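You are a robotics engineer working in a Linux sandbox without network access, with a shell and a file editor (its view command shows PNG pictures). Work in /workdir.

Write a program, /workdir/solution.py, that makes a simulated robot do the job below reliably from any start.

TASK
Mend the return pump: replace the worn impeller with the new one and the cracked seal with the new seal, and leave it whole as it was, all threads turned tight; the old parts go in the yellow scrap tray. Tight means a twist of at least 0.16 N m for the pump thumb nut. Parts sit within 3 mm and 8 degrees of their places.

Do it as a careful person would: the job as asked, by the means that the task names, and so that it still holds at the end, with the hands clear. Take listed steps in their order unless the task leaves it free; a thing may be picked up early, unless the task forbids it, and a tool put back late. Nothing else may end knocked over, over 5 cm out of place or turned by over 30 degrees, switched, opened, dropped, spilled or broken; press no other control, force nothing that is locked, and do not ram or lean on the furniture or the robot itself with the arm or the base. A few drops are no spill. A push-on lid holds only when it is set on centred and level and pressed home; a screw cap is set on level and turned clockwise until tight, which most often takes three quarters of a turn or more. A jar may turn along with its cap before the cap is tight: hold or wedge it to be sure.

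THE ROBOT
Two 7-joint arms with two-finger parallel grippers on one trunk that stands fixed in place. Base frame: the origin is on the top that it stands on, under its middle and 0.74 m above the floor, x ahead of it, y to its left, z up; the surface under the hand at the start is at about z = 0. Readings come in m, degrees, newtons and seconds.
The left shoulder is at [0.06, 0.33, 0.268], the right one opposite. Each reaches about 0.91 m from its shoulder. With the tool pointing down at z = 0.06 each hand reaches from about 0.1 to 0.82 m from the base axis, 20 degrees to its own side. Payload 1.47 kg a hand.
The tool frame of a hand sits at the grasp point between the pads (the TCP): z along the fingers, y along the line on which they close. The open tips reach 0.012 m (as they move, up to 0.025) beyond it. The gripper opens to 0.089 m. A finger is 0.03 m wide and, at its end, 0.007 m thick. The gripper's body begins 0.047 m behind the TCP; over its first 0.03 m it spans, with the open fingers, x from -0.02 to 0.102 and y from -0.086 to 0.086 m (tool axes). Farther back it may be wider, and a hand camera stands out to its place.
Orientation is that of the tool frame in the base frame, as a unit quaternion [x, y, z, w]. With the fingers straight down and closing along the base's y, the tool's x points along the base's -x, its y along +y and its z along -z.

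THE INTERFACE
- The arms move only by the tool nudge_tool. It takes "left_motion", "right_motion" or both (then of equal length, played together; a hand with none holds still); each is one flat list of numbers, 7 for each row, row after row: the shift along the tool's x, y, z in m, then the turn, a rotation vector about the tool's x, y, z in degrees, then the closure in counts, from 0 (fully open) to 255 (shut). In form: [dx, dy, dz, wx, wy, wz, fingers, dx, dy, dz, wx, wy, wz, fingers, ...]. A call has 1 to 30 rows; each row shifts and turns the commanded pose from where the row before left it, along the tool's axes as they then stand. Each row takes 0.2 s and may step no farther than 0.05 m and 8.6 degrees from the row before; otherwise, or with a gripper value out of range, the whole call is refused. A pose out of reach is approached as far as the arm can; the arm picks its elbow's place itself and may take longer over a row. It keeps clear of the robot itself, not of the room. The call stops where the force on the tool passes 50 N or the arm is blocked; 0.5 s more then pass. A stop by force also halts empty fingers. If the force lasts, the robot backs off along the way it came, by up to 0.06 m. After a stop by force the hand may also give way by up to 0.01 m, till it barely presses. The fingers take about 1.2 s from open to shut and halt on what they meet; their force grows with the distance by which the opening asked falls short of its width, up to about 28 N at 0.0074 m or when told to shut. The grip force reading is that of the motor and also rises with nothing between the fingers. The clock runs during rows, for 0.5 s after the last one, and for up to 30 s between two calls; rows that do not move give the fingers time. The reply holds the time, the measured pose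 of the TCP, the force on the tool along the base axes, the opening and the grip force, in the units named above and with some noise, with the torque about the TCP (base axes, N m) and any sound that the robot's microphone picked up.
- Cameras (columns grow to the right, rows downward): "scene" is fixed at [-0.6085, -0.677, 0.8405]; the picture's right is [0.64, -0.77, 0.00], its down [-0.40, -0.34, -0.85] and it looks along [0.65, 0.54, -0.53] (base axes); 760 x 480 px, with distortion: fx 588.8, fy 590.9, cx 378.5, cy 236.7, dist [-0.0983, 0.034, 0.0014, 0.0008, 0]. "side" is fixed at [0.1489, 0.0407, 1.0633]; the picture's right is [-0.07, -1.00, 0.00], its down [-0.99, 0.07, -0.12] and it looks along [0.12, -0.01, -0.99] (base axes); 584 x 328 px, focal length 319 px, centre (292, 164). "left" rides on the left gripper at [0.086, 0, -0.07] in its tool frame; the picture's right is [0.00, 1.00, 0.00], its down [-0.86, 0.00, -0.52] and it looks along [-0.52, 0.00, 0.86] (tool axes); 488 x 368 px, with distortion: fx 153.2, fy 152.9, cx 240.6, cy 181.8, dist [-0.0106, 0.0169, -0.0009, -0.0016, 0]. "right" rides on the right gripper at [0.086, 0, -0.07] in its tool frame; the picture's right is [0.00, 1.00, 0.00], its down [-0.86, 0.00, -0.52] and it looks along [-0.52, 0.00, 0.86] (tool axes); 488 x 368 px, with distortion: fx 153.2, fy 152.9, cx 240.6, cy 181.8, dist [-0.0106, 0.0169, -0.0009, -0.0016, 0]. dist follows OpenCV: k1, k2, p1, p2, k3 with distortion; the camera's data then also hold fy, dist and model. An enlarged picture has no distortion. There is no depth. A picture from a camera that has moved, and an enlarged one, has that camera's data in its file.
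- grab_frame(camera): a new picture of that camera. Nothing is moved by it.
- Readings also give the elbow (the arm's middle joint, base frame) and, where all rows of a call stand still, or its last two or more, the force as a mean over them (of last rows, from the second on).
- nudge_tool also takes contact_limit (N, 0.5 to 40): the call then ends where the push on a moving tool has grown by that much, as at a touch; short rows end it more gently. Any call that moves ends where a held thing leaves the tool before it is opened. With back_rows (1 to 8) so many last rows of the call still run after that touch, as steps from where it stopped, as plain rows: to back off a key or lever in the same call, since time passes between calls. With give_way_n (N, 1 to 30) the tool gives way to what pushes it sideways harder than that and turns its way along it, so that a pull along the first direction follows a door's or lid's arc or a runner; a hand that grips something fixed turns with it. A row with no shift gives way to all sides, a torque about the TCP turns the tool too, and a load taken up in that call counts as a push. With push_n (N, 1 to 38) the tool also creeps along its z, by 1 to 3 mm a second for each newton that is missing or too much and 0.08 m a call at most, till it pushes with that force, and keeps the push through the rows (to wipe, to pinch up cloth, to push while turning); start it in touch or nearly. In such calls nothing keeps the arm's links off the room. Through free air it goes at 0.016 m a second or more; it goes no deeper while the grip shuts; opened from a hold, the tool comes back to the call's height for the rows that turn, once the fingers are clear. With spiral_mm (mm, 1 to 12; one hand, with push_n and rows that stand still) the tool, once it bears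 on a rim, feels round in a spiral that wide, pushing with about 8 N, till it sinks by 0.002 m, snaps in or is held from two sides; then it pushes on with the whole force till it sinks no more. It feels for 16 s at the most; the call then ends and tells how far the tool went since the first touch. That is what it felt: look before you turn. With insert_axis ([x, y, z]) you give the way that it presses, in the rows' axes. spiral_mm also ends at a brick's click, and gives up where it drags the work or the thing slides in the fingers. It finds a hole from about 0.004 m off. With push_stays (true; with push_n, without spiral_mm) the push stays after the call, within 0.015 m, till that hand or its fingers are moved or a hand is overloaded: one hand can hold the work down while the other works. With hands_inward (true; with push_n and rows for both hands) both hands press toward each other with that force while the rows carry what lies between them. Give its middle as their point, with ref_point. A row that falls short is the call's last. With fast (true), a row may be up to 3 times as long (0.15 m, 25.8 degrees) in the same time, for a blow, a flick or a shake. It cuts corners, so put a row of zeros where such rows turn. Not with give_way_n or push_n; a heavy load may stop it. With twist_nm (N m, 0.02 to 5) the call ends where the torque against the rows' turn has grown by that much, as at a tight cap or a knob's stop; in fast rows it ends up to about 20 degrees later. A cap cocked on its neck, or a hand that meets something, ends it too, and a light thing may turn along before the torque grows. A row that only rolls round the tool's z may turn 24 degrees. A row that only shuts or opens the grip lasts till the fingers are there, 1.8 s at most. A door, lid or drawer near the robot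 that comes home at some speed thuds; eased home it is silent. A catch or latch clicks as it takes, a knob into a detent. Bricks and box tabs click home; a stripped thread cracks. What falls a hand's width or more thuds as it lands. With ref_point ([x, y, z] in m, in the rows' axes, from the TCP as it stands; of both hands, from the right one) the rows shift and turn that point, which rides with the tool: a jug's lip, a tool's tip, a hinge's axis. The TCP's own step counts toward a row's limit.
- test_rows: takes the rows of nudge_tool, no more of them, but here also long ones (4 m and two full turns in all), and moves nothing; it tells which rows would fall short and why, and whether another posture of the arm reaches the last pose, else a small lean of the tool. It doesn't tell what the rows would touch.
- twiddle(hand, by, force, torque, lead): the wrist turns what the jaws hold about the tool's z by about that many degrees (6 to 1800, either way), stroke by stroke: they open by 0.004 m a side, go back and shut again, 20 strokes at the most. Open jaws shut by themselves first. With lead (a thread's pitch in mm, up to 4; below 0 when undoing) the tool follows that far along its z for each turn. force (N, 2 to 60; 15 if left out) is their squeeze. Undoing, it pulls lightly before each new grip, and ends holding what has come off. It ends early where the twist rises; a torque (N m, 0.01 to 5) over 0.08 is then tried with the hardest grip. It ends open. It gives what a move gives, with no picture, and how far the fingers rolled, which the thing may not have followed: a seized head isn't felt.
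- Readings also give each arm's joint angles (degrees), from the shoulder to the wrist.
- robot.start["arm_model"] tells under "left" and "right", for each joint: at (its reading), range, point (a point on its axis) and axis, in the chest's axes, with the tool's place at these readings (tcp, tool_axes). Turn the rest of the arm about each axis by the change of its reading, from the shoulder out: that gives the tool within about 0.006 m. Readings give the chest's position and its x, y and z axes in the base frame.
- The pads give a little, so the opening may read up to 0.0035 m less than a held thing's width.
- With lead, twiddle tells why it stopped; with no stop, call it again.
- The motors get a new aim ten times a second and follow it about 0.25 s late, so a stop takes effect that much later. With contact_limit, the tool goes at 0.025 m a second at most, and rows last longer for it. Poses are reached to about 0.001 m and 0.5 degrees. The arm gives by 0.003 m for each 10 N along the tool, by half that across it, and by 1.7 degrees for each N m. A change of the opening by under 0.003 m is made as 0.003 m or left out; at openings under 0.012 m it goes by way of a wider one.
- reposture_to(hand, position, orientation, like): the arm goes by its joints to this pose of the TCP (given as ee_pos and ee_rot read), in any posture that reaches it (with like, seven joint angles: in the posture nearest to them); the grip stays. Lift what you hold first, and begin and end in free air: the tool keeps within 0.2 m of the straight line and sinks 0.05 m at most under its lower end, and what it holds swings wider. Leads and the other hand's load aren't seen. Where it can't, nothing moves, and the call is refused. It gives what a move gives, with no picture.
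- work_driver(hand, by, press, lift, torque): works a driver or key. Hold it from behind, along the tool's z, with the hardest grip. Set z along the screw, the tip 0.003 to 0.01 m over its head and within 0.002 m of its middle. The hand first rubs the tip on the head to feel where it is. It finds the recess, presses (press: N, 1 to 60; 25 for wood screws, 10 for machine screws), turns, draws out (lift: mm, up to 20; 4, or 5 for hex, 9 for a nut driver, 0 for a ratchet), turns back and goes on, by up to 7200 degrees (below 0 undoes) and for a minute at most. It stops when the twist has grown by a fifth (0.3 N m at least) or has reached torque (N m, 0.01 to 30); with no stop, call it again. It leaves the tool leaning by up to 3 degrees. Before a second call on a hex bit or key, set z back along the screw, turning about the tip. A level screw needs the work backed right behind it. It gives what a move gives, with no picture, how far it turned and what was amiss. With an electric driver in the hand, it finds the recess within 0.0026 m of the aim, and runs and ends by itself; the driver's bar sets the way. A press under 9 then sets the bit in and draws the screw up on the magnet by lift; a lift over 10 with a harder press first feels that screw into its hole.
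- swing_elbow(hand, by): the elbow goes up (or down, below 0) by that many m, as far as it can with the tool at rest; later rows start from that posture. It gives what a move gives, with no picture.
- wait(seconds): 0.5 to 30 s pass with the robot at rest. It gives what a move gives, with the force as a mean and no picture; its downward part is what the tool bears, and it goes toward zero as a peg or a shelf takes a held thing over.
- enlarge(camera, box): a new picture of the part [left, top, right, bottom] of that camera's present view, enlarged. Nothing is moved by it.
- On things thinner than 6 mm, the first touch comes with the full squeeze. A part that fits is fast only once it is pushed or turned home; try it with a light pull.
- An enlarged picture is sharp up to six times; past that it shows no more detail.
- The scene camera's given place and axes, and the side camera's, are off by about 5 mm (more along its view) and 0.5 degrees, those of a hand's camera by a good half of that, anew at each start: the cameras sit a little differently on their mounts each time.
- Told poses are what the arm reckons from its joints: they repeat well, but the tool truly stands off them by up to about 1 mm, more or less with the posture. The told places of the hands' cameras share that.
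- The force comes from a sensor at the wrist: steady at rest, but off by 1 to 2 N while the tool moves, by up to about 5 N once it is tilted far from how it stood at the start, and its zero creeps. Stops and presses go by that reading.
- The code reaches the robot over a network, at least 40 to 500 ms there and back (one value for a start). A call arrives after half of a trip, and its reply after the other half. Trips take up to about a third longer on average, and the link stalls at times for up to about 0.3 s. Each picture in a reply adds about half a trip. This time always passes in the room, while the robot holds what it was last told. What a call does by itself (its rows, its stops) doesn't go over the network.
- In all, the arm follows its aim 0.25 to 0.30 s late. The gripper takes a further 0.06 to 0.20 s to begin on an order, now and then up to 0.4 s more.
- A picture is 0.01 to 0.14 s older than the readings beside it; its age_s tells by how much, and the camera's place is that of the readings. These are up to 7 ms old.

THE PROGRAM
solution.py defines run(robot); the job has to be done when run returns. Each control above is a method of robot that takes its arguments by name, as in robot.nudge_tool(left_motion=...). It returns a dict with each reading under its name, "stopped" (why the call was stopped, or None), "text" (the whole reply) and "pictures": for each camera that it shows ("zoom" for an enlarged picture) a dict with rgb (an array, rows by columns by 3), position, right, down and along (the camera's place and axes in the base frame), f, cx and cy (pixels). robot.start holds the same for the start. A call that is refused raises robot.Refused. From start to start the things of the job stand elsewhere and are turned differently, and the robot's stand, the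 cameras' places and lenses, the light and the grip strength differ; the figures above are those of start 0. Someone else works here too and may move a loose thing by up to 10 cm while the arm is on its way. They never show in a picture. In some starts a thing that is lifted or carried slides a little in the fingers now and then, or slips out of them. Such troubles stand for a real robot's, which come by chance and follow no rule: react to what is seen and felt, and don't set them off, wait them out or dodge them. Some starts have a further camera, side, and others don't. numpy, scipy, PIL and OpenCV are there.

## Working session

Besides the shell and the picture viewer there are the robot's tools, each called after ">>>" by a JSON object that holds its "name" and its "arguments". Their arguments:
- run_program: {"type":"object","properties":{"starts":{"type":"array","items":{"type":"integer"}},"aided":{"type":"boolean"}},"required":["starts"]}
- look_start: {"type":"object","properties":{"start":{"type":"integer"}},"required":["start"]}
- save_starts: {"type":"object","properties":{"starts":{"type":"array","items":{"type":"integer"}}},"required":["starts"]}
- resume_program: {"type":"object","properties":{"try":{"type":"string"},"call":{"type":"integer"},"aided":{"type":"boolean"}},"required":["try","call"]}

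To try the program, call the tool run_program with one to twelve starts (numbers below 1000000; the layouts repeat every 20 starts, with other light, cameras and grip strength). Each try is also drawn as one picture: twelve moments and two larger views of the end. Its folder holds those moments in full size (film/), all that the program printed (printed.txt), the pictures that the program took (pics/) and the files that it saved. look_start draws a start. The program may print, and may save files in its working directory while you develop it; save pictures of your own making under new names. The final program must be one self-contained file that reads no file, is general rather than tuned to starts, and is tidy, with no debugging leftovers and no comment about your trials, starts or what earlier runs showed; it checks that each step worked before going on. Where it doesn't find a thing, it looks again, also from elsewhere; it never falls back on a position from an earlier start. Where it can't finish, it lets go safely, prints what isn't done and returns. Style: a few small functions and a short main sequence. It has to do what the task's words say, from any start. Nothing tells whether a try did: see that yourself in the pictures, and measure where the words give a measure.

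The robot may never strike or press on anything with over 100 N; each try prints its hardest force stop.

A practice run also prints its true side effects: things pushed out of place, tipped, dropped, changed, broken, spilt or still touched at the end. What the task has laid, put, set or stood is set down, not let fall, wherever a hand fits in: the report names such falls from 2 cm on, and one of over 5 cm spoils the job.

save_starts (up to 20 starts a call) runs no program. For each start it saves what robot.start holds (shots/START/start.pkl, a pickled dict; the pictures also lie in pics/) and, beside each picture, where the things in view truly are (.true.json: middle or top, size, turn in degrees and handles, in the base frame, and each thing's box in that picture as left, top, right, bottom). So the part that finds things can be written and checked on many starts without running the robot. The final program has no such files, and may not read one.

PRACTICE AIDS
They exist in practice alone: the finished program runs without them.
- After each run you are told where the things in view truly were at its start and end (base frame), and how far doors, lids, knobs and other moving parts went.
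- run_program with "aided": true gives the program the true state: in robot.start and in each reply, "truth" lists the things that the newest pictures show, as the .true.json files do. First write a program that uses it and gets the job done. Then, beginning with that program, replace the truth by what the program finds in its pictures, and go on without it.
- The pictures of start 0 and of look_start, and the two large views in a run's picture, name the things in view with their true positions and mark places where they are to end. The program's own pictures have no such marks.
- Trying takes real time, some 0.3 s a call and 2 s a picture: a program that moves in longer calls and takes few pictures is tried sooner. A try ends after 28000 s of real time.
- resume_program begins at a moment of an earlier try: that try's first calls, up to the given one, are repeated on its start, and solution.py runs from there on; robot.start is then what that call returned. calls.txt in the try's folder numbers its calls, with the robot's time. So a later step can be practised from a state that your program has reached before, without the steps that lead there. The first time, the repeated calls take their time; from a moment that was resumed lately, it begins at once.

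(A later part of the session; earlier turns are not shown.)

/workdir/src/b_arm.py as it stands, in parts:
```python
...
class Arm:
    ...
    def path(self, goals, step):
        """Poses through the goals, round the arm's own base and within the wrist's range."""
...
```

>>> {"name": "run_program", "arguments": {"starts": [200,202,203,206,208,210,211,212,213,216,217,219]}}

```text
start 200: the program ran to its end; ended at 1338 s after 807 calls; force stops 0; side effects: none; picture: runs/044_start200/film.png
truly, at the start (base frame, m): new seal middle [0.273, -0.354, 0.02], turned -78.0 degrees; new impeller middle [0.27, -0.054, 0.026], turned -58.0 degrees; pump cover middle [0.197, -0.03, 0.108], turned -90.0 degrees; pump thumb nut middle [0.21, 0.018, 0.118], turned -90.0 degrees; pump thumb nut middle [0.21, -0.078, 0.118], turned -90.0 degrees; svc scrap top [0.188, 0.192, 0.004], turned -54.0 degrees; pump leaflet middle [0.561, 0.042, 0.133], turned -99.0 degrees; spares board middle [0.264, -0.315, 0.016], turned -78.0 degrees
truly, at the end (base frame, m): new seal middle [0.21, -0.029, 0.081], turned -155.0 degrees; new impeller middle [0.21, -0.03, 0.07], turned -102.0 degrees; pump cover middle [0.198, -0.031, 0.108], turned -90.0 degrees; pump thumb nut middle [0.21, 0.018, 0.118], turned 155.0 degrees; pump thumb nut middle [0.21, -0.078, 0.118], turned -57.0 degrees; worn impeller middle [0.164, 0.226, 0.03], turned -135.0 degrees; cracked seal middle [0.211, 0.164, 0.007], turned -126.0 degrees; svc scrap top [0.188, 0.192, 0.004], turned -54.0 degrees
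Trouble: the right arm did not get through: stopped in row 4 (right hand): the held thing left the tool; the commanded pose is now the measured one
Trouble: the thumb nut is not in the fingers
Trouble: the left arm did not get through: stopped in row 7 (left hand): the held thing left the tool; the commanded pose is now the measured one
Trouble: the thumb nut is not in the fingers
The pump is mended.

start 202: the program ran to its end; ended at 1956 s after 1155 calls; force stops 0; side effects: none; picture: runs/044_start202/film.png
truly, at the start (base frame, m): new seal middle [0.204, -0.356, 0.02], turned -111.0 degrees; new impeller middle [0.12, -0.129, 0.026], turned 124.0 degrees; pump cover middle [0.097, -0.03, 0.108], turned -90.0 degrees; pump thumb nut middle [0.11, 0.018, 0.118], turned -90.0 degrees; pump thumb nut middle [0.11, -0.078, 0.118], turned -90.0 degrees; svc scrap top [0.214, 0.275, 0.004], turned -87.0 degrees; pump leaflet middle [0.452, -0.098, 0.133], turned -96.0 degrees; spares board middle [0.218, -0.319, 0.016], turned -111.0 degrees
truly, at the end (base frame, m): new seal middle [0.11, -0.03, 0.081], turned 98.0 degrees; new impeller middle [0.11, -0.03, 0.07], turned 60.0 degrees; pump cover middle [0.097, -0.031, 0.108], turned -90.0 degrees; pump thumb nut middle [0.11, 0.018, 0.118], turned -167.0 degrees; pump thumb nut middle [0.11, -0.078, 0.118], turned -64.0 degrees; worn impeller middle [0.212, 0.318, 0.03], turned -122.0 degrees; svc scrap top [0.214, 0.276, 0.004], turned -86.0 degrees
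Trouble: the left arm did not get through: stopped in row 3 (left hand): the held thing left the tool; the commanded pose is now the measured one
Trouble: the cover is not in the fingers
Trouble: the left arm did not get through: stopped in row 11 (left hand): the held thing left the tool; the commanded pose is now the measured one
Trouble: the new seal is not in the fingers
Trouble: the left arm did not get through: it fell short
Trouble: the right arm did not get through: stopped in row 3 (right hand): the held thing left the tool; the commanded pose is now the measured one
Trouble: the new seal is not in the fingers
Trouble: the new seal is not in the fingers
Trouble: something is in the way of the fingers at the new seal
Trouble: the new seal is not in the fingers
Trouble: the left arm did not get through: stopped in row 4 (left hand): the held thing left the tool; the commanded pose is now the measured one
Trouble: the new impeller is not to be seen where it was
Trouble: the left arm did not get through: stopped in row 3 (left hand): the held thing left the tool; the commanded pose is now the measured one
Trouble: the cover is not in the fingers
The pump is mended.

start 203: the program ran to its end; ended at 2464 s after 1224 calls; force stops 0; side effects: svc nut on the floor; picture: runs/044_start203/film.png
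truly, at the start (base frame, m): new seal middle [0.331, -0.176, 0.02], turned -94.0 degrees; new impeller middle [0.195, -0.223, 0.026], turned 57.0 degrees; pump cover middle [0.197, 0.07, 0.108], turned -90.0 degrees; pump thumb nut middle [0.21, 0.118, 0.118], turned -90.0 degrees; pump thumb nut middle [0.21, 0.022, 0.118], turned -90.0 degrees; svc scrap top [0.393, 0.332, 0.004], turned -100.0 degrees; yellow scrap tray middle [0.393, 0.332, 0.015], turned -100.0 degrees; pump leaflet middle [0.584, -0.003, 0.133], turned -102.0 degrees; spares board middle [0.333, -0.136, 0.016], turned -94.0 degrees
truly, at the end (base frame, m): 
Trouble: the right arm did not get through: stopped in row 14 (right hand): the held thing left the tool; the commanded pose is now the measured one
Trouble: the thumb nut is not in the fingers
Trouble: the thumb nut is nowhere to be seen
Trouble: the thumb nut is nowhere to be seen
Trouble: the thumb nut is nowhere to be seen
Trouble: the thumb nut is nowhere to be seen
Trouble: the thumb nut is nowhere to be seen
Trouble: the thumb nut is nowhere to be seen
Trouble: the thumb nut is nowhere to be seen
Trouble: the thumb nut is nowhere to be seen
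Trouble: the thumb nut is nowhere to be seen
Trouble: the thumb nut is nowhere to be seen
Trouble: the thumb nut is nowhere to be seen
Not done: undo the first nut, undo the second nut, take the cover off, scrap the worn impeller, scrap the cracked seal, fit the new seal, fit the new impeller, fit the cover, screw the first nut on, screw the second nut on, tighten the first nut, tighten the second nut, tighten the first nut, tighten the second nut

start 206: the program ran to its end; ended at 960 s after 607 calls; force stops 0; side effects: none; picture: runs/044_start206/film.png
truly, at the start (base frame, m): new seal middle [0.216, -0.411, 0.02], turned -108.0 degrees; new impeller middle [0.363, -0.215, 0.026], turned 171.0 degrees; pump cover middle [0.197, -0.08, 0.108], turned -90.0 degrees; pump thumb nut middle [0.21, -0.032, 0.118], turned -90.0 degrees; pump thumb nut middle [0.21, -0.128, 0.118], turned -90.0 degrees; cracked seal middle [0.21, -0.08, 0.081], turned -90.0 degrees; svc scrap top [0.279, 0.197, 0.004], turned -70.0 degrees; pump leaflet middle [0.584, -0.142, 0.133], turned -87.0 degrees; spares board middle [0.229, -0.373, 0.016], turned -108.0 degrees
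truly, at the end (base frame, m): new seal middle [0.21, -0.08, 0.081], turned 175.0 degrees; new impeller middle [0.211, -0.08, 0.07], turned -160.0 degrees; pump cover middle [0.197, -0.08, 0.108], turned -90.0 degrees; pump thumb nut middle [0.21, -0.032, 0.118], turned -135.0 degrees; pump thumb nut middle [0.21, -0.128, 0.118], turned -68.0 degrees; worn impeller middle [0.268, 0.237, 0.03], turned -76.0 degrees; cracked seal middle [0.293, 0.165, 0.007], turned 15.0 degrees; svc scrap top [0.279, 0.196, 0.004], turned -70.0 degrees
The pump is mended.

start 208: the program ran to its end; ended at 1195 s after 646 calls; force stops 0; side effects: none; picture: runs/044_start208/film.png
truly, at the start (base frame, m): new seal middle [0.265, -0.296, 0.02], turned -70.0 degrees; new impeller middle [0.275, -0.44, 0.026], turned 136.0 degrees; pump cover middle [0.147, -0.08, 0.108], turned -90.0 degrees; pump thumb nut middle [0.16, -0.032, 0.118], turned -90.0 degrees; pump thumb nut middle [0.16, -0.128, 0.118], turned -90.0 degrees; svc scrap top [0.217, 0.097, 0.004], turned -102.0 degrees; pump leaflet middle [0.452, -0.002, 0.133], turned -85.0 degrees; yellow scrap tray middle [0.217, 0.097, 0.015], turned -102.0 degrees
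truly, at the end (base frame, m): new seal middle [0.161, -0.08, 0.081], turned -133.0 degrees; new impeller middle [0.161, -0.08, 0.07], turned -119.0 degrees; pump cover middle [0.146, -0.08, 0.108], turned -90.0 degrees; pump thumb nut middle [0.16, -0.032, 0.118], turned -79.0 degrees; pump thumb nut middle [0.16, -0.128, 0.118], turned -65.0 degrees; worn impeller middle [0.223, 0.137, 0.03], turned -91.0 degrees; cracked seal middle [0.209, 0.063, 0.007], turned -10.0 degrees; svc scrap top [0.217, 0.096, 0.004], turned -102.0 degrees
Trouble: the cover is not in the fingers
The pump is mended.

start 210: the program ran to its end; ended at 1182 s after 610 calls; force stops 0; side effects: none; picture: runs/044_start210/film.png
truly, at the start (base frame, m): new seal middle [0.342, -0.32, 0.02], turned -90.0 degrees; new impeller middle [0.082, -0.178, 0.026], turned 83.0 degrees; pump cover middle [0.197, -0.03, 0.108], turned -90.0 degrees; pump thumb nut middle [0.21, 0.018, 0.118], turned -90.0 degrees; pump thumb nut middle [0.21, -0.078, 0.118], turned -90.0 degrees; svc scrap top [0.229, 0.282, 0.004], turned -74.0 degrees; spares board middle [0.342, -0.28, 0.016], turned -90.0 degrees; pump leaflet middle [0.569, -0.036, 0.133], turned -71.0 degrees; yellow scrap tray middle [0.229, 0.282, 0.015], turned -74.0 degrees
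truly, at the end (base frame, m): new seal middle [0.21, -0.03, 0.081], turned -46.0 degrees; new impeller middle [0.21, -0.03, 0.07], turned -7.0 degrees; pump cover middle [0.197, -0.03, 0.108], turned -89.0 degrees; pump thumb nut middle [0.21, 0.018, 0.118], turned -72.0 degrees; pump thumb nut middle [0.21, -0.078, 0.118], turned -67.0 degrees; svc scrap top [0.229, 0.282, 0.004], turned -74.0 degrees
The pump is mended.

start 211: the program ran to its end; ended at 1110 s after 603 calls; force stops 0; side effects: none; picture: runs/044_start211/film.png
truly, at the start (base frame, m): new seal middle [0.217, -0.229, 0.02], turned -78.0 degrees; new impeller middle [0.221, -0.027, 0.026], turned -127.0 degrees; pump cover middle [0.147, 0.02, 0.108], turned -90.0 degrees; pump thumb nut middle [0.16, 0.068, 0.118], turned -90.0 degrees; pump thumb nut middle [0.16, -0.028, 0.118], turned -90.0 degrees; svc scrap top [0.205, 0.251, 0.004], turned -110.0 degrees; pump leaflet middle [0.485, 0.101, 0.133], turned -76.0 degrees; spares board middle [0.209, -0.19, 0.016], turned -78.0 degrees; yellow scrap tray middle [0.205, 0.251, 0.015], turned -110.0 degrees
truly, at the end (base frame, m): new seal middle [0.161, 0.019, 0.081], turned -111.0 degrees; new impeller middle [0.16, 0.02, 0.07], turned -157.0 degrees; pump cover middle [0.147, 0.021, 0.108], turned -90.0 degrees; pump thumb nut middle [0.16, 0.068, 0.118], turned -84.0 degrees; pump thumb nut middle [0.16, -0.028, 0.118], turned -76.0 degrees; svc scrap top [0.205, 0.252, 0.004], turned -110.0 degrees
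The pump is mended.

start 212: the program ran to its end; ended at 1013 s after 616 calls; force stops 0; side effects: none; picture: runs/044_start212/film.png
truly, at the start (base frame, m): new seal middle [0.343, -0.27, 0.02], turned -102.0 degrees; new impeller middle [0.159, -0.256, 0.026], turned 7.0 degrees; pump cover middle [0.197, -0.08, 0.108], turned -90.0 degrees; pump thumb nut middle [0.21, -0.032, 0.118], turned -90.0 degrees; pump thumb nut middle [0.21, -0.128, 0.118], turned -90.0 degrees; cracked seal middle [0.21, -0.08, 0.081], turned -90.0 degrees; svc scrap top [0.205, 0.204, 0.004], turned -126.0 degrees; pump leaflet middle [0.575, -0.084, 0.133], turned -79.0 degrees; spares board middle [0.351, -0.231, 0.016], turned -102.0 degrees
truly, at the end (base frame, m): new seal middle [0.211, -0.08, 0.081], turned -175.0 degrees; new impeller middle [0.211, -0.08, 0.07], turned -83.0 degrees; pump cover middle [0.197, -0.081, 0.108], turned -90.0 degrees; pump thumb nut middle [0.21, -0.032, 0.118], turned 58.0 degrees; pump thumb nut middle [0.21, -0.128, 0.118], turned 60.0 degrees; svc scrap top [0.205, 0.205, 0.004], turned -126.0 degrees
The pump is mended.

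start 213: the program ran to its end; ended at 1533 s after 791 calls; force stops 0; side effects: none; picture: runs/044_start213/film.png
truly, at the start (base frame, m): new seal middle [0.359, -0.09, 0.02], turned -151.0 degrees; new impeller middle [0.456, -0.121, 0.015], turned -131.0 degrees; pump cover middle [0.57, 0.103, 0.108], turned 180.0 degrees; pump thumb nut middle [0.618, 0.09, 0.118], turned 180.0 degrees; pump thumb nut middle [0.522, 0.09, 0.118], turned 180.0 degrees; svc scrap top [0.808, 0.067, 0.004], turned 149.0 degrees; spares board middle [0.394, -0.07, 0.016], turned -151.0 degrees; pump leaflet middle [0.651, -0.27, 0.133], turned -178.0 degrees
truly, at the end (base frame, m): new seal middle [0.57, 0.089, 0.081], turned -105.0 degrees; new impeller middle [0.57, 0.09, 0.07], turned 90.0 degrees; pump cover middle [0.57, 0.102, 0.108], turned 180.0 degrees; pump thumb nut middle [0.618, 0.09, 0.118], turned -154.0 degrees; pump thumb nut middle [0.522, 0.09, 0.118], turned -150.0 degrees; worn impeller middle [0.825, 0.052, 0.02], turned 149.0 degrees; cracked seal middle [0.772, 0.089, 0.007], turned 109.0 degrees; svc scrap top [0.808, 0.066, 0.004], turned 149.0 degrees
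Trouble: the new impeller is not to be seen where it was
Trouble: the thumb nut is not in the fingers
The pump is mended.

start 216: the program ran to its end; ended at 1024 s after 621 calls; force stops 0; side effects: none; picture: runs/044_start216/film.png
truly, at the start (base frame, m): new seal middle [0.313, -0.153, 0.02], turned -94.0 degrees; new impeller middle [0.375, -0.252, 0.026], turned 33.0 degrees; pump cover middle [0.197, 0.07, 0.108], turned -90.0 degrees; pump thumb nut middle [0.21, 0.118, 0.118], turned -90.0 degrees; pump thumb nut middle [0.21, 0.022, 0.118], turned -90.0 degrees; svc scrap top [0.28, 0.259, 0.004], turned -61.0 degrees; pump leaflet middle [0.537, 0.199, 0.133], turned -105.0 degrees; spares board middle [0.316, -0.113, 0.016], turned -94.0 degrees; yellow scrap tray middle [0.28, 0.259, 0.015], turned -61.0 degrees
truly, at the end (base frame, m): new seal middle [0.21, 0.07, 0.081], turned -76.0 degrees; new impeller middle [0.21, 0.07, 0.07], turned 93.0 degrees; pump cover middle [0.198, 0.07, 0.108], turned -89.0 degrees; pump thumb nut middle [0.21, 0.118, 0.118], turned -101.0 degrees; pump thumb nut middle [0.21, 0.022, 0.118], turned 68.0 degrees; worn impeller middle [0.265, 0.296, 0.03], turned -106.0 degrees; cracked seal middle [0.297, 0.229, 0.007], turned -143.0 degrees; svc scrap top [0.28, 0.259, 0.004], turned -61.0 degrees
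The pump is mended.

start 217: the program ran to its end; ended at 1216 s after 641 calls; force stops 0; side effects: none; picture: runs/044_start217/film.png
truly, at the start (base frame, m): new seal middle [0.144, -0.224, 0.02], turned -101.0 degrees; new impeller middle [0.347, -0.237, 0.026], turned -84.0 degrees; pump cover middle [0.147, 0.07, 0.108], turned -90.0 degrees; pump thumb nut middle [0.16, 0.118, 0.118], turned -90.0 degrees; pump thumb nut middle [0.16, 0.022, 0.118], turned -90.0 degrees; svc scrap top [0.217, 0.325, 0.004], turned -73.0 degrees; pump leaflet middle [0.487, 0.09, 0.133], turned -106.0 degrees; yellow scrap tray middle [0.217, 0.325, 0.015], turned -73.0 degrees
truly, at the end (base frame, m): new seal middle [0.16, 0.07, 0.081], turned -165.0 degrees; new impeller middle [0.16, 0.07, 0.07], turned 9.0 degrees; pump cover middle [0.147, 0.07, 0.108], turned -90.0 degrees; pump thumb nut middle [0.16, 0.118, 0.118], turned 51.0 degrees; pump thumb nut middle [0.16, 0.022, 0.118], turned -8.0 degrees; worn impeller middle [0.205, 0.366, 0.03], turned -165.0 degrees; cracked seal middle [0.231, 0.291, 0.007], turned -149.0 degrees; svc scrap top [0.217, 0.325, 0.004], turned -73.0 degrees
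Trouble: the right arm did not get through: stopped in row 3 (right hand): the held thing left the tool; the commanded pose is now the measured one
Trouble: the cover is not in the fingers
The pump is mended.

start 219: the program ran to its end; ended at 1080 s after 600 calls; force stops 0; side effects: none; picture: runs/044_start219/film.png
truly, at the start (base frame, m): new seal middle [0.388, -0.307, 0.02], turned -68.0 degrees; new impeller middle [0.094, -0.165, 0.026], turned -28.0 degrees; pump cover middle [0.197, -0.03, 0.108], turned -90.0 degrees; pump thumb nut middle [0.21, 0.018, 0.118], turned -90.0 degrees; pump thumb nut middle [0.21, -0.078, 0.118], turned -90.0 degrees; svc scrap top [0.264, 0.265, 0.004], turned -93.0 degrees; pump leaflet middle [0.547, 0.083, 0.133], turned -102.0 degrees; spares board middle [0.373, -0.27, 0.016], turned -68.0 degrees; yellow scrap tray middle [0.264, 0.265, 0.015], turned -93.0 degrees
truly, at the end (base frame, m): new seal middle [0.21, -0.031, 0.081], turned 41.0 degrees; new impeller middle [0.209, -0.03, 0.07], turned -73.0 degrees; pump cover middle [0.197, -0.03, 0.108], turned -90.0 degrees; pump thumb nut middle [0.21, 0.018, 0.118], turned -77.0 degrees; pump thumb nut middle [0.21, -0.078, 0.118], turned -75.0 degrees; worn impeller middle [0.269, 0.307, 0.03], turned -106.0 degrees; cracked seal middle [0.263, 0.23, 0.007], turned -150.0 degrees; svc scrap top [0.264, 0.265, 0.004], turned -93.0 degrees
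The pump is mended.
```

```bash
cd /workdir && ls runs/044_start210 runs/044_start210/film | head -40 && python3 - <<'E'
import cv2,numpy as np
ims=[]
for s in (202,210,211,212):
    im=cv2.imread(f'/workdir/runs/044_start{s}/film.png')[600:]
    cv2.putText(im,str(s),(5,25),0,0.9,(0,255,255),2); ims.append(im)
cv2.imwrite('/tmp/m.png',np.vstack(ims))
E
```

```text
runs/044_start210:
calls.txt
film
film.png
pics
printed.txt
solution.py

runs/044_start210/film:
00_0s.png
01_36s.png
02_88s.png
03_128s.png
04_182s.png
05_282s.png
06_390s.png
07_598s.png
08_700s.png
09_818s.png
10_1009s.png
11_1182s.png
```

View /tmp/m.png

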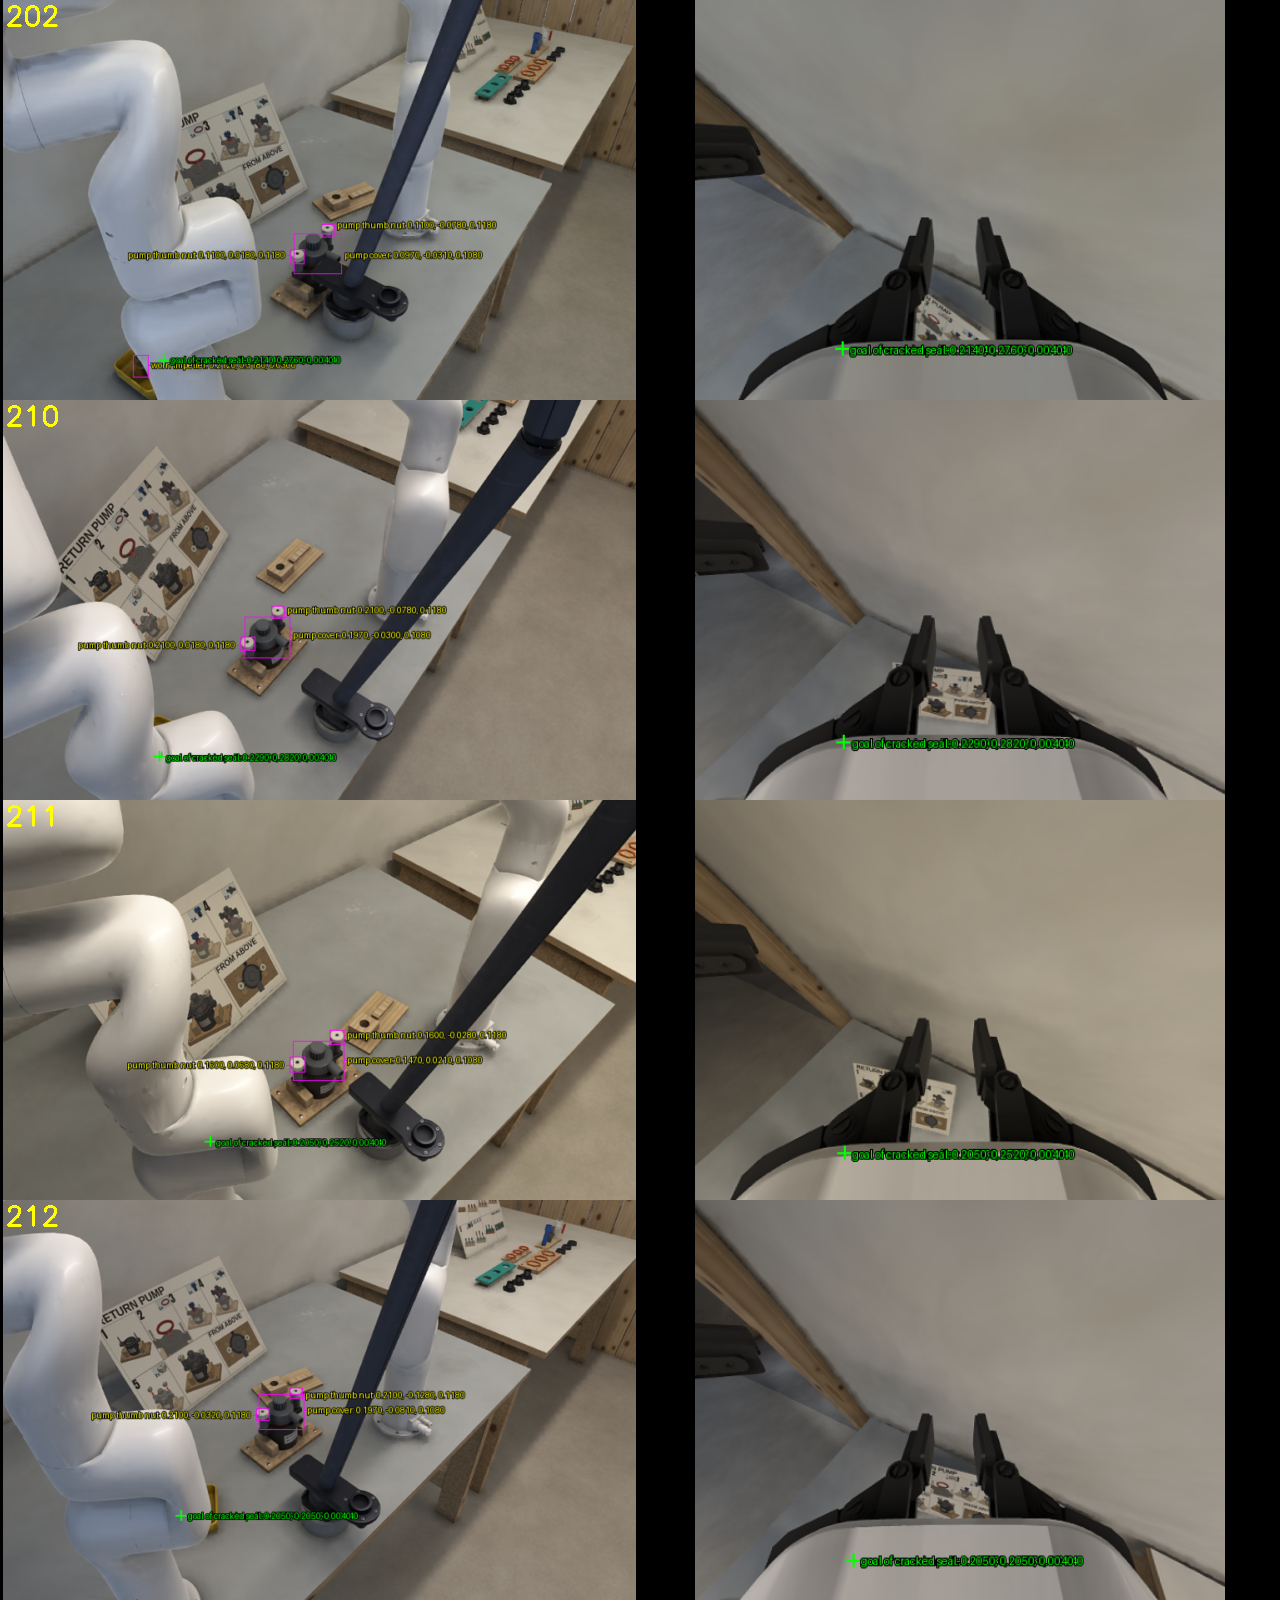

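View /workdir/runs/044_start203/film.png

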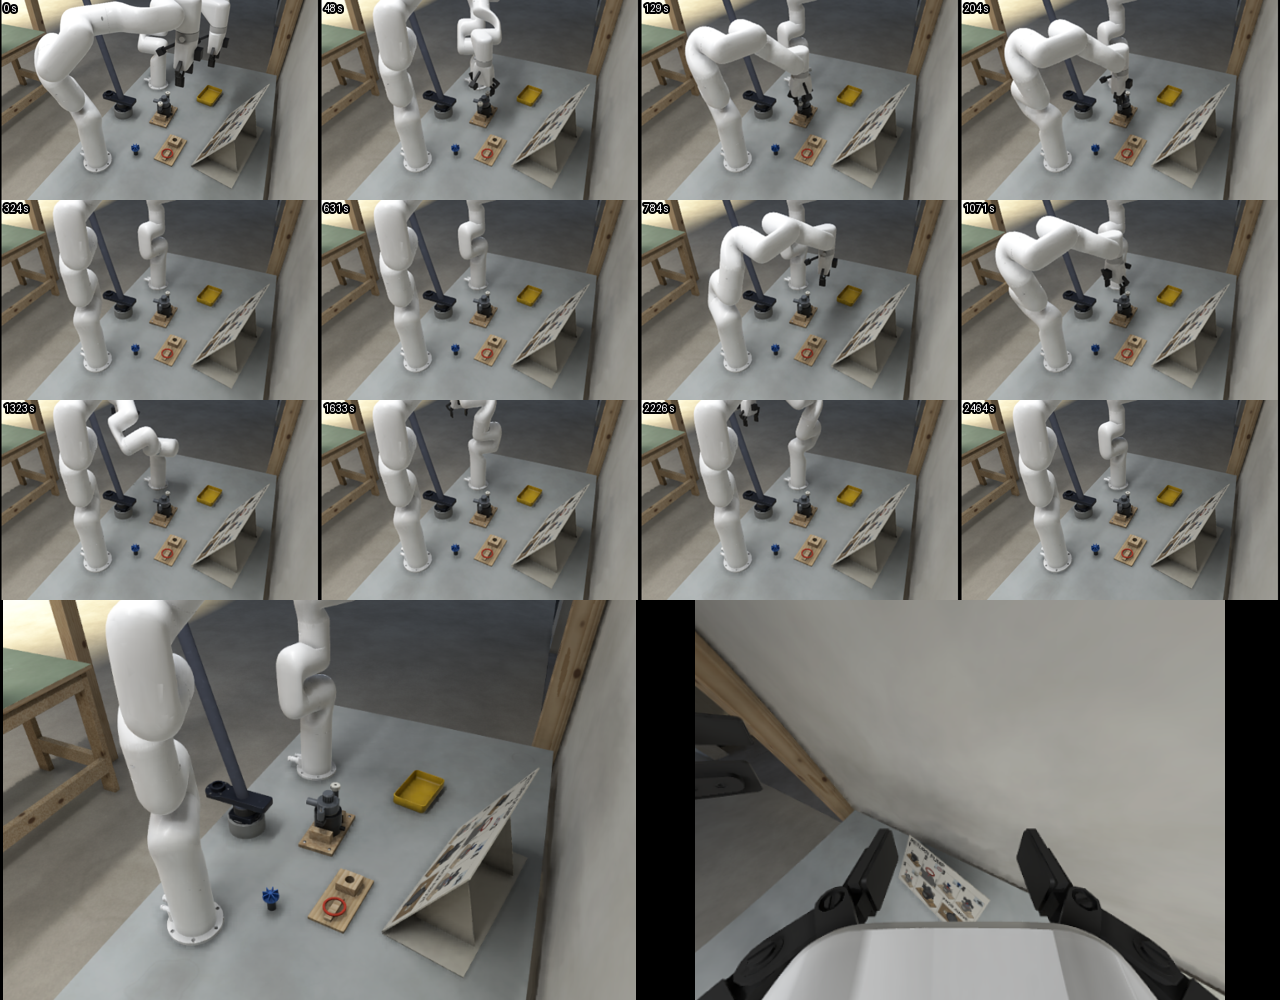

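```bash
cd /workdir; ls runs | tail -20; for s in 202 210 211 212; do echo == $s; ls runs/044_start$s; ls runs/044_start$s/pics | grep png | tail -12; done; wc -l solution.py; cmp solution.py runs/044_start200/solution.py && echo same
```

```text
043_start145
043_start147
043_start148
043_start149
043_start153
043_start154
043_start155
043_start158
044_start200
044_start202
044_start203
044_start206
044_start208
044_start210
044_start211
044_start212
044_start213
044_start216
044_start217
044_start219
== 202
calls.txt
film
film.png
pics
printed.txt
solution.py
906_zoom.png
915_zoom.png
917_zoom.png
933_zoom.png
940_zoom.png
942_zoom.png
960_zoom.png
963_zoom.png
966_zoom.png
973_zoom.png
975_zoom.png
988_zoom.png
== 210
calls.txt
film
film.png
pics
printed.txt
solution.py
385_zoom.png
387_zoom.png
408_zoom.png
415_zoom.png
417_zoom.png
428_zoom.png
441_zoom.png
443_zoom.png
518_zoom.png
526_zoom.png
528_zoom.png
599_zoom.png
== 211
calls.txt
film
film.png
pics
printed.txt
solution.py
370_zoom.png
372_zoom.png
390_zoom.png
399_zoom.png
401_zoom.png
413_zoom.png
426_zoom.png
428_zoom.png
505_zoom.png
513_zoom.png
515_zoom.png
587_zoom.png
== 212
calls.txt
film
film.png
pics
printed.txt
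solution.py
378_zoom.png
380_zoom.png
397_zoom.png
404_zoom.png
406_zoom.png
417_zoom.png
429_zoom.png
431_zoom.png
512_zoom.png
519_zoom.png
521_zoom.png
601_zoom.png
1551 solution.py
same
```

```bash
cd /workdir; cat > /tmp/yel.py <<'E'
import sys,glob,cv2,numpy as np,os
for s in sys.argv[1:]:
    fs=sorted(glob.glob(f'runs/044_start{s}/pics/*.png'),key=lambda f:int(os.path.basename(f).split('_')[0]))
    out=[]
    for f in fs:
        im=cv2.imread(f); h=cv2.cvtColor(im,cv2.COLOR_BGR2HSV)
        m=((h[...,0]>18)&(h[...,0]<36)&(h[...,1]>140)&(h[...,2]>90)).mean()
        out.append((os.path.basename(f),round(m,3)))
    print(s,[o for o in out if o[1]>0.06][-10:])
E
python3 /tmp/yel.py 202 210 211 212; cat mont.py; ls runs/044_start210/film
```

```text
202 [('310_zoom.png', np.float64(0.061))]
210 [('275_zoom.png', np.float64(0.064))]
211 [('265_zoom.png', np.float64(0.075))]
212 [('272_zoom.png', np.float64(0.062))]
import cv2,numpy as np,sys
def mont(ims,cols,labels=None):
    h=max(i.shape[0] for i in ims); w=max(i.shape[1] for i in ims)
    rows=(len(ims)+cols-1)//cols
    out=np.zeros((rows*h,cols*w,3),np.uint8)
    for k,i in enumerate(ims):
        i=i.copy()
        if i.ndim==2: i=cv2.cvtColor(i,cv2.COLOR_GRAY2BGR)
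        if labels: cv2.putText(i,str(labels[k]),(4,18),0,0.6,(0,255,255),2)
        out[k//cols*h:k//cols*h+i.shape[0],k%cols*w:k%cols*w+i.shape[1]]=i
    return out
if __name__=='__main__':
    out=sys.argv[1]; cols=int(sys.argv[2]); sc=float(sys.argv[3]); fs=sys.argv[4:]
    ims=[cv2.resize(cv2.imread(f),None,fx=sc,fy=sc,interpolation=cv2.INTER_AREA if sc<1 else cv2.INTER_CUBIC) for f in fs]
    cv2.imwrite(out,mont(ims,cols,[f.split('/')[-1][:-4] if 'shots' not in f else f.split('/')[1] for f in fs]))
00_0s.png
01_36s.png
02_88s.png
03_128s.png
04_182s.png
05_282s.png
06_390s.png
07_598s.png
08_700s.png
09_818s.png
10_1009s.png
11_1182s.png
```

```bash
cd /workdir; python3 mont.py /tmp/tr.png 2 1 runs/044_start202/pics/310_zoom.png runs/044_start210/pics/275_zoom.png runs/044_start211/pics/265_zoom.png runs/044_start212/pics/272_zoom.png; for s in 202 210 211 212; do echo == $s; cat runs/044_start$s/printed.txt | tail -20; ls runs/044_start$s/film | tr '\n' ' '; done
```

```text
== 202
Trouble: the left arm did not get through: stopped in row 3 (left hand): the held thing left the tool; the commanded pose is now the measured one
Trouble: the cover is not in the fingers
Trouble: the left arm did not get through: stopped in row 11 (left hand): the held thing left the tool; the commanded pose is now the measured one
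Trouble: the new seal is not in the fingers
Trouble: the left arm did not get through: it fell short
Trouble: the right arm did not get through: stopped in row 3 (right hand): the held thing left the tool; the commanded pose is now the measured one
Trouble: the new seal is not in the fingers
Trouble: the new seal is not in the fingers
Trouble: something is in the way of the fingers at the new seal
Trouble: the new seal is not in the fingers
Trouble: the left arm did not get through: stopped in row 4 (left hand): the held thing left the tool; the commanded pose is now the measured one
Trouble: the new impeller is not to be seen where it was
Trouble: the left arm did not get through: stopped in row 3 (left hand): the held thing left the tool; the commanded pose is now the measured one
Trouble: the cover is not in the fingers
The pump is mended.
00_0s.png 01_55s.png 02_102s.png 03_167s.png 04_265s.png 05_427s.png 06_694s.png 07_854s.png 08_1053s.png 09_1295s.png 10_1593s.png 11_1956s.png == 210
The pump is mended.
00_0s.png 01_36s.png 02_88s.png 03_128s.png 04_182s.png 05_282s.png 06_390s.png 07_598s.png 08_700s.png 09_818s.png 10_1009s.png 11_1182s.png == 211
The pump is mended.
00_0s.png 01_38s.png 02_78s.png 03_117s.png 04_170s.png 05_239s.png 06_374s.png 07_514s.png 08_675s.png 09_807s.png 10_949s.png 11_1110s.png == 212
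The pump is mended.
00_0s.png 01_37s.png 02_79s.png 03_114s.png 04_162s.png 05_232s.png 06_325s.png 07_448s.png 08_613s.png 09_735s.png 10_859s.png 11_1013s.png 
```

View /tmp/tr.png

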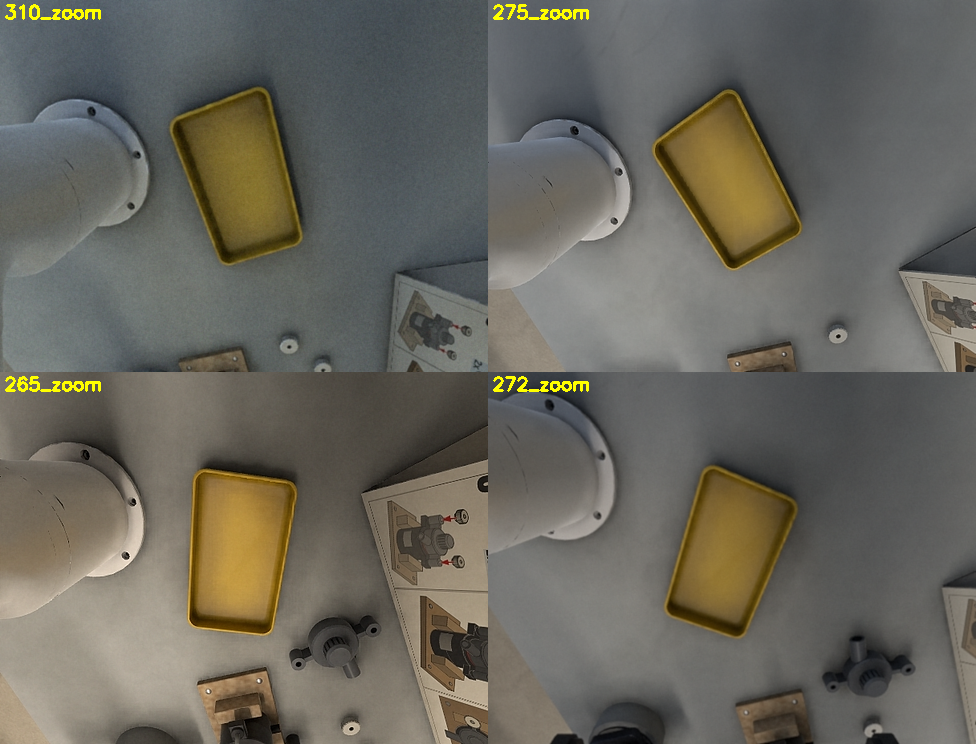

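```bash
cd /workdir; cat > /tmp/yel.py <<'E'
import sys,glob,cv2,numpy as np,os
for s in sys.argv[1:]:
    fs=sorted(glob.glob(f'runs/044_start{s}/pics/*.png'),key=lambda f:int(os.path.basename(f).split('_')[0]))
    out=[]
    for f in fs:
        im=cv2.imread(f); h=cv2.cvtColor(im,cv2.COLOR_BGR2HSV)
        m=((h[...,0]>18)&(h[...,0]<36)&(h[...,1]>150)&(h[...,2]>70)).mean()
        out.append((os.path.basename(f)[:-4],round(float(m),3)))
    print(s,[o for o in out if o[1]>0.012][-16:])
E
python3 /tmp/yel.py 202 210 211 212; grep -n "def " src/f_steps.py
```

```text
202 [('010_zoom', 0.013), ('019_zoom', 0.021), ('036_zoom', 0.028), ('310_zoom', 0.064), ('337_zoom', 0.041), ('342_zoom', 0.043), ('378_zoom', 0.034), ('426_zoom', 0.015), ('621_zoom', 0.015)]
210 [('000_left', 0.038), ('009_zoom', 0.013), ('018_zoom', 0.02), ('036_zoom', 0.036), ('275_zoom', 0.061), ('303_zoom', 0.041), ('308_zoom', 0.043), ('343_zoom', 0.034)]
211 [('000_left', 0.028), ('000_right', 0.037), ('008_zoom', 0.014), ('017_zoom', 0.023), ('027_zoom', 0.02), ('035_zoom', 0.031), ('038_zoom', 0.055), ('053_zoom', 0.019), ('063_zoom', 0.032), ('259_zoom', 0.023), ('265_zoom', 0.073), ('293_zoom', 0.054), ('298_zoom', 0.053), ('333_zoom', 0.045), ('399_zoom', 0.023), ('401_zoom', 0.026)]
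212 [('006_zoom', 0.021), ('009_zoom', 0.014), ('018_zoom', 0.021), ('032_zoom', 0.021), ('036_zoom', 0.047), ('060_zoom', 0.032), ('272_zoom', 0.06), ('301_zoom', 0.041), ('306_zoom', 0.042), ('342_zoom', 0.034), ('406_zoom', 0.018)]
5:def holds(arm, hold):
9:def check_hold(arm, part, hold):
15:def reach_down(arm, part, pose):
24:def reach_for(arm, part, hold, pose):
33:def grip(arm, part, hold, gap=0):
38:def lift(arm, part, hold):
48:def pick_up(arm, part, hold, pose):
54:def carry(arm, pose, height):
61:def release(arm, target):
68:def withdraw(arm):
73:def set_down(arm, target):
85:def seat_poses(bench, part):
93:def pull_seal(arm, seal, hold, seat):
109:def move(bench, part, targets):
123:def stand_up(bench, part):
135:def take_loose(bench, part, targets):
153:def feel_home(arm, pose, force, slack):
166:def get_rid_of_load(bench, arm):
183:def back_off(bench):
195:def roll(arm, degrees, **limits):
201:def next_stroke(arm, hold, pose, turned):
209:def run_nut_up(arm, nut, hold, pose):
220:def run_nut_down(arm, nut, hold, pose):
235:def remove_nut(bench, nut):
249:def remove_cover(bench, cover):
257:def tray_poses(bench, part):
264:def scrap(bench, part):
278:def check_seated(bench, arm, part, slack):
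286:def fit_seal(bench, seal):
307:def fit_impeller(bench, impeller):
318:def fit_cover(bench, cover):
336:def fit_nut(bench, nut):
349:def nip_up(bench, nut):
364:def steps(bench):
380:def attempt(robot, action, *args):
391:def run(robot):
```

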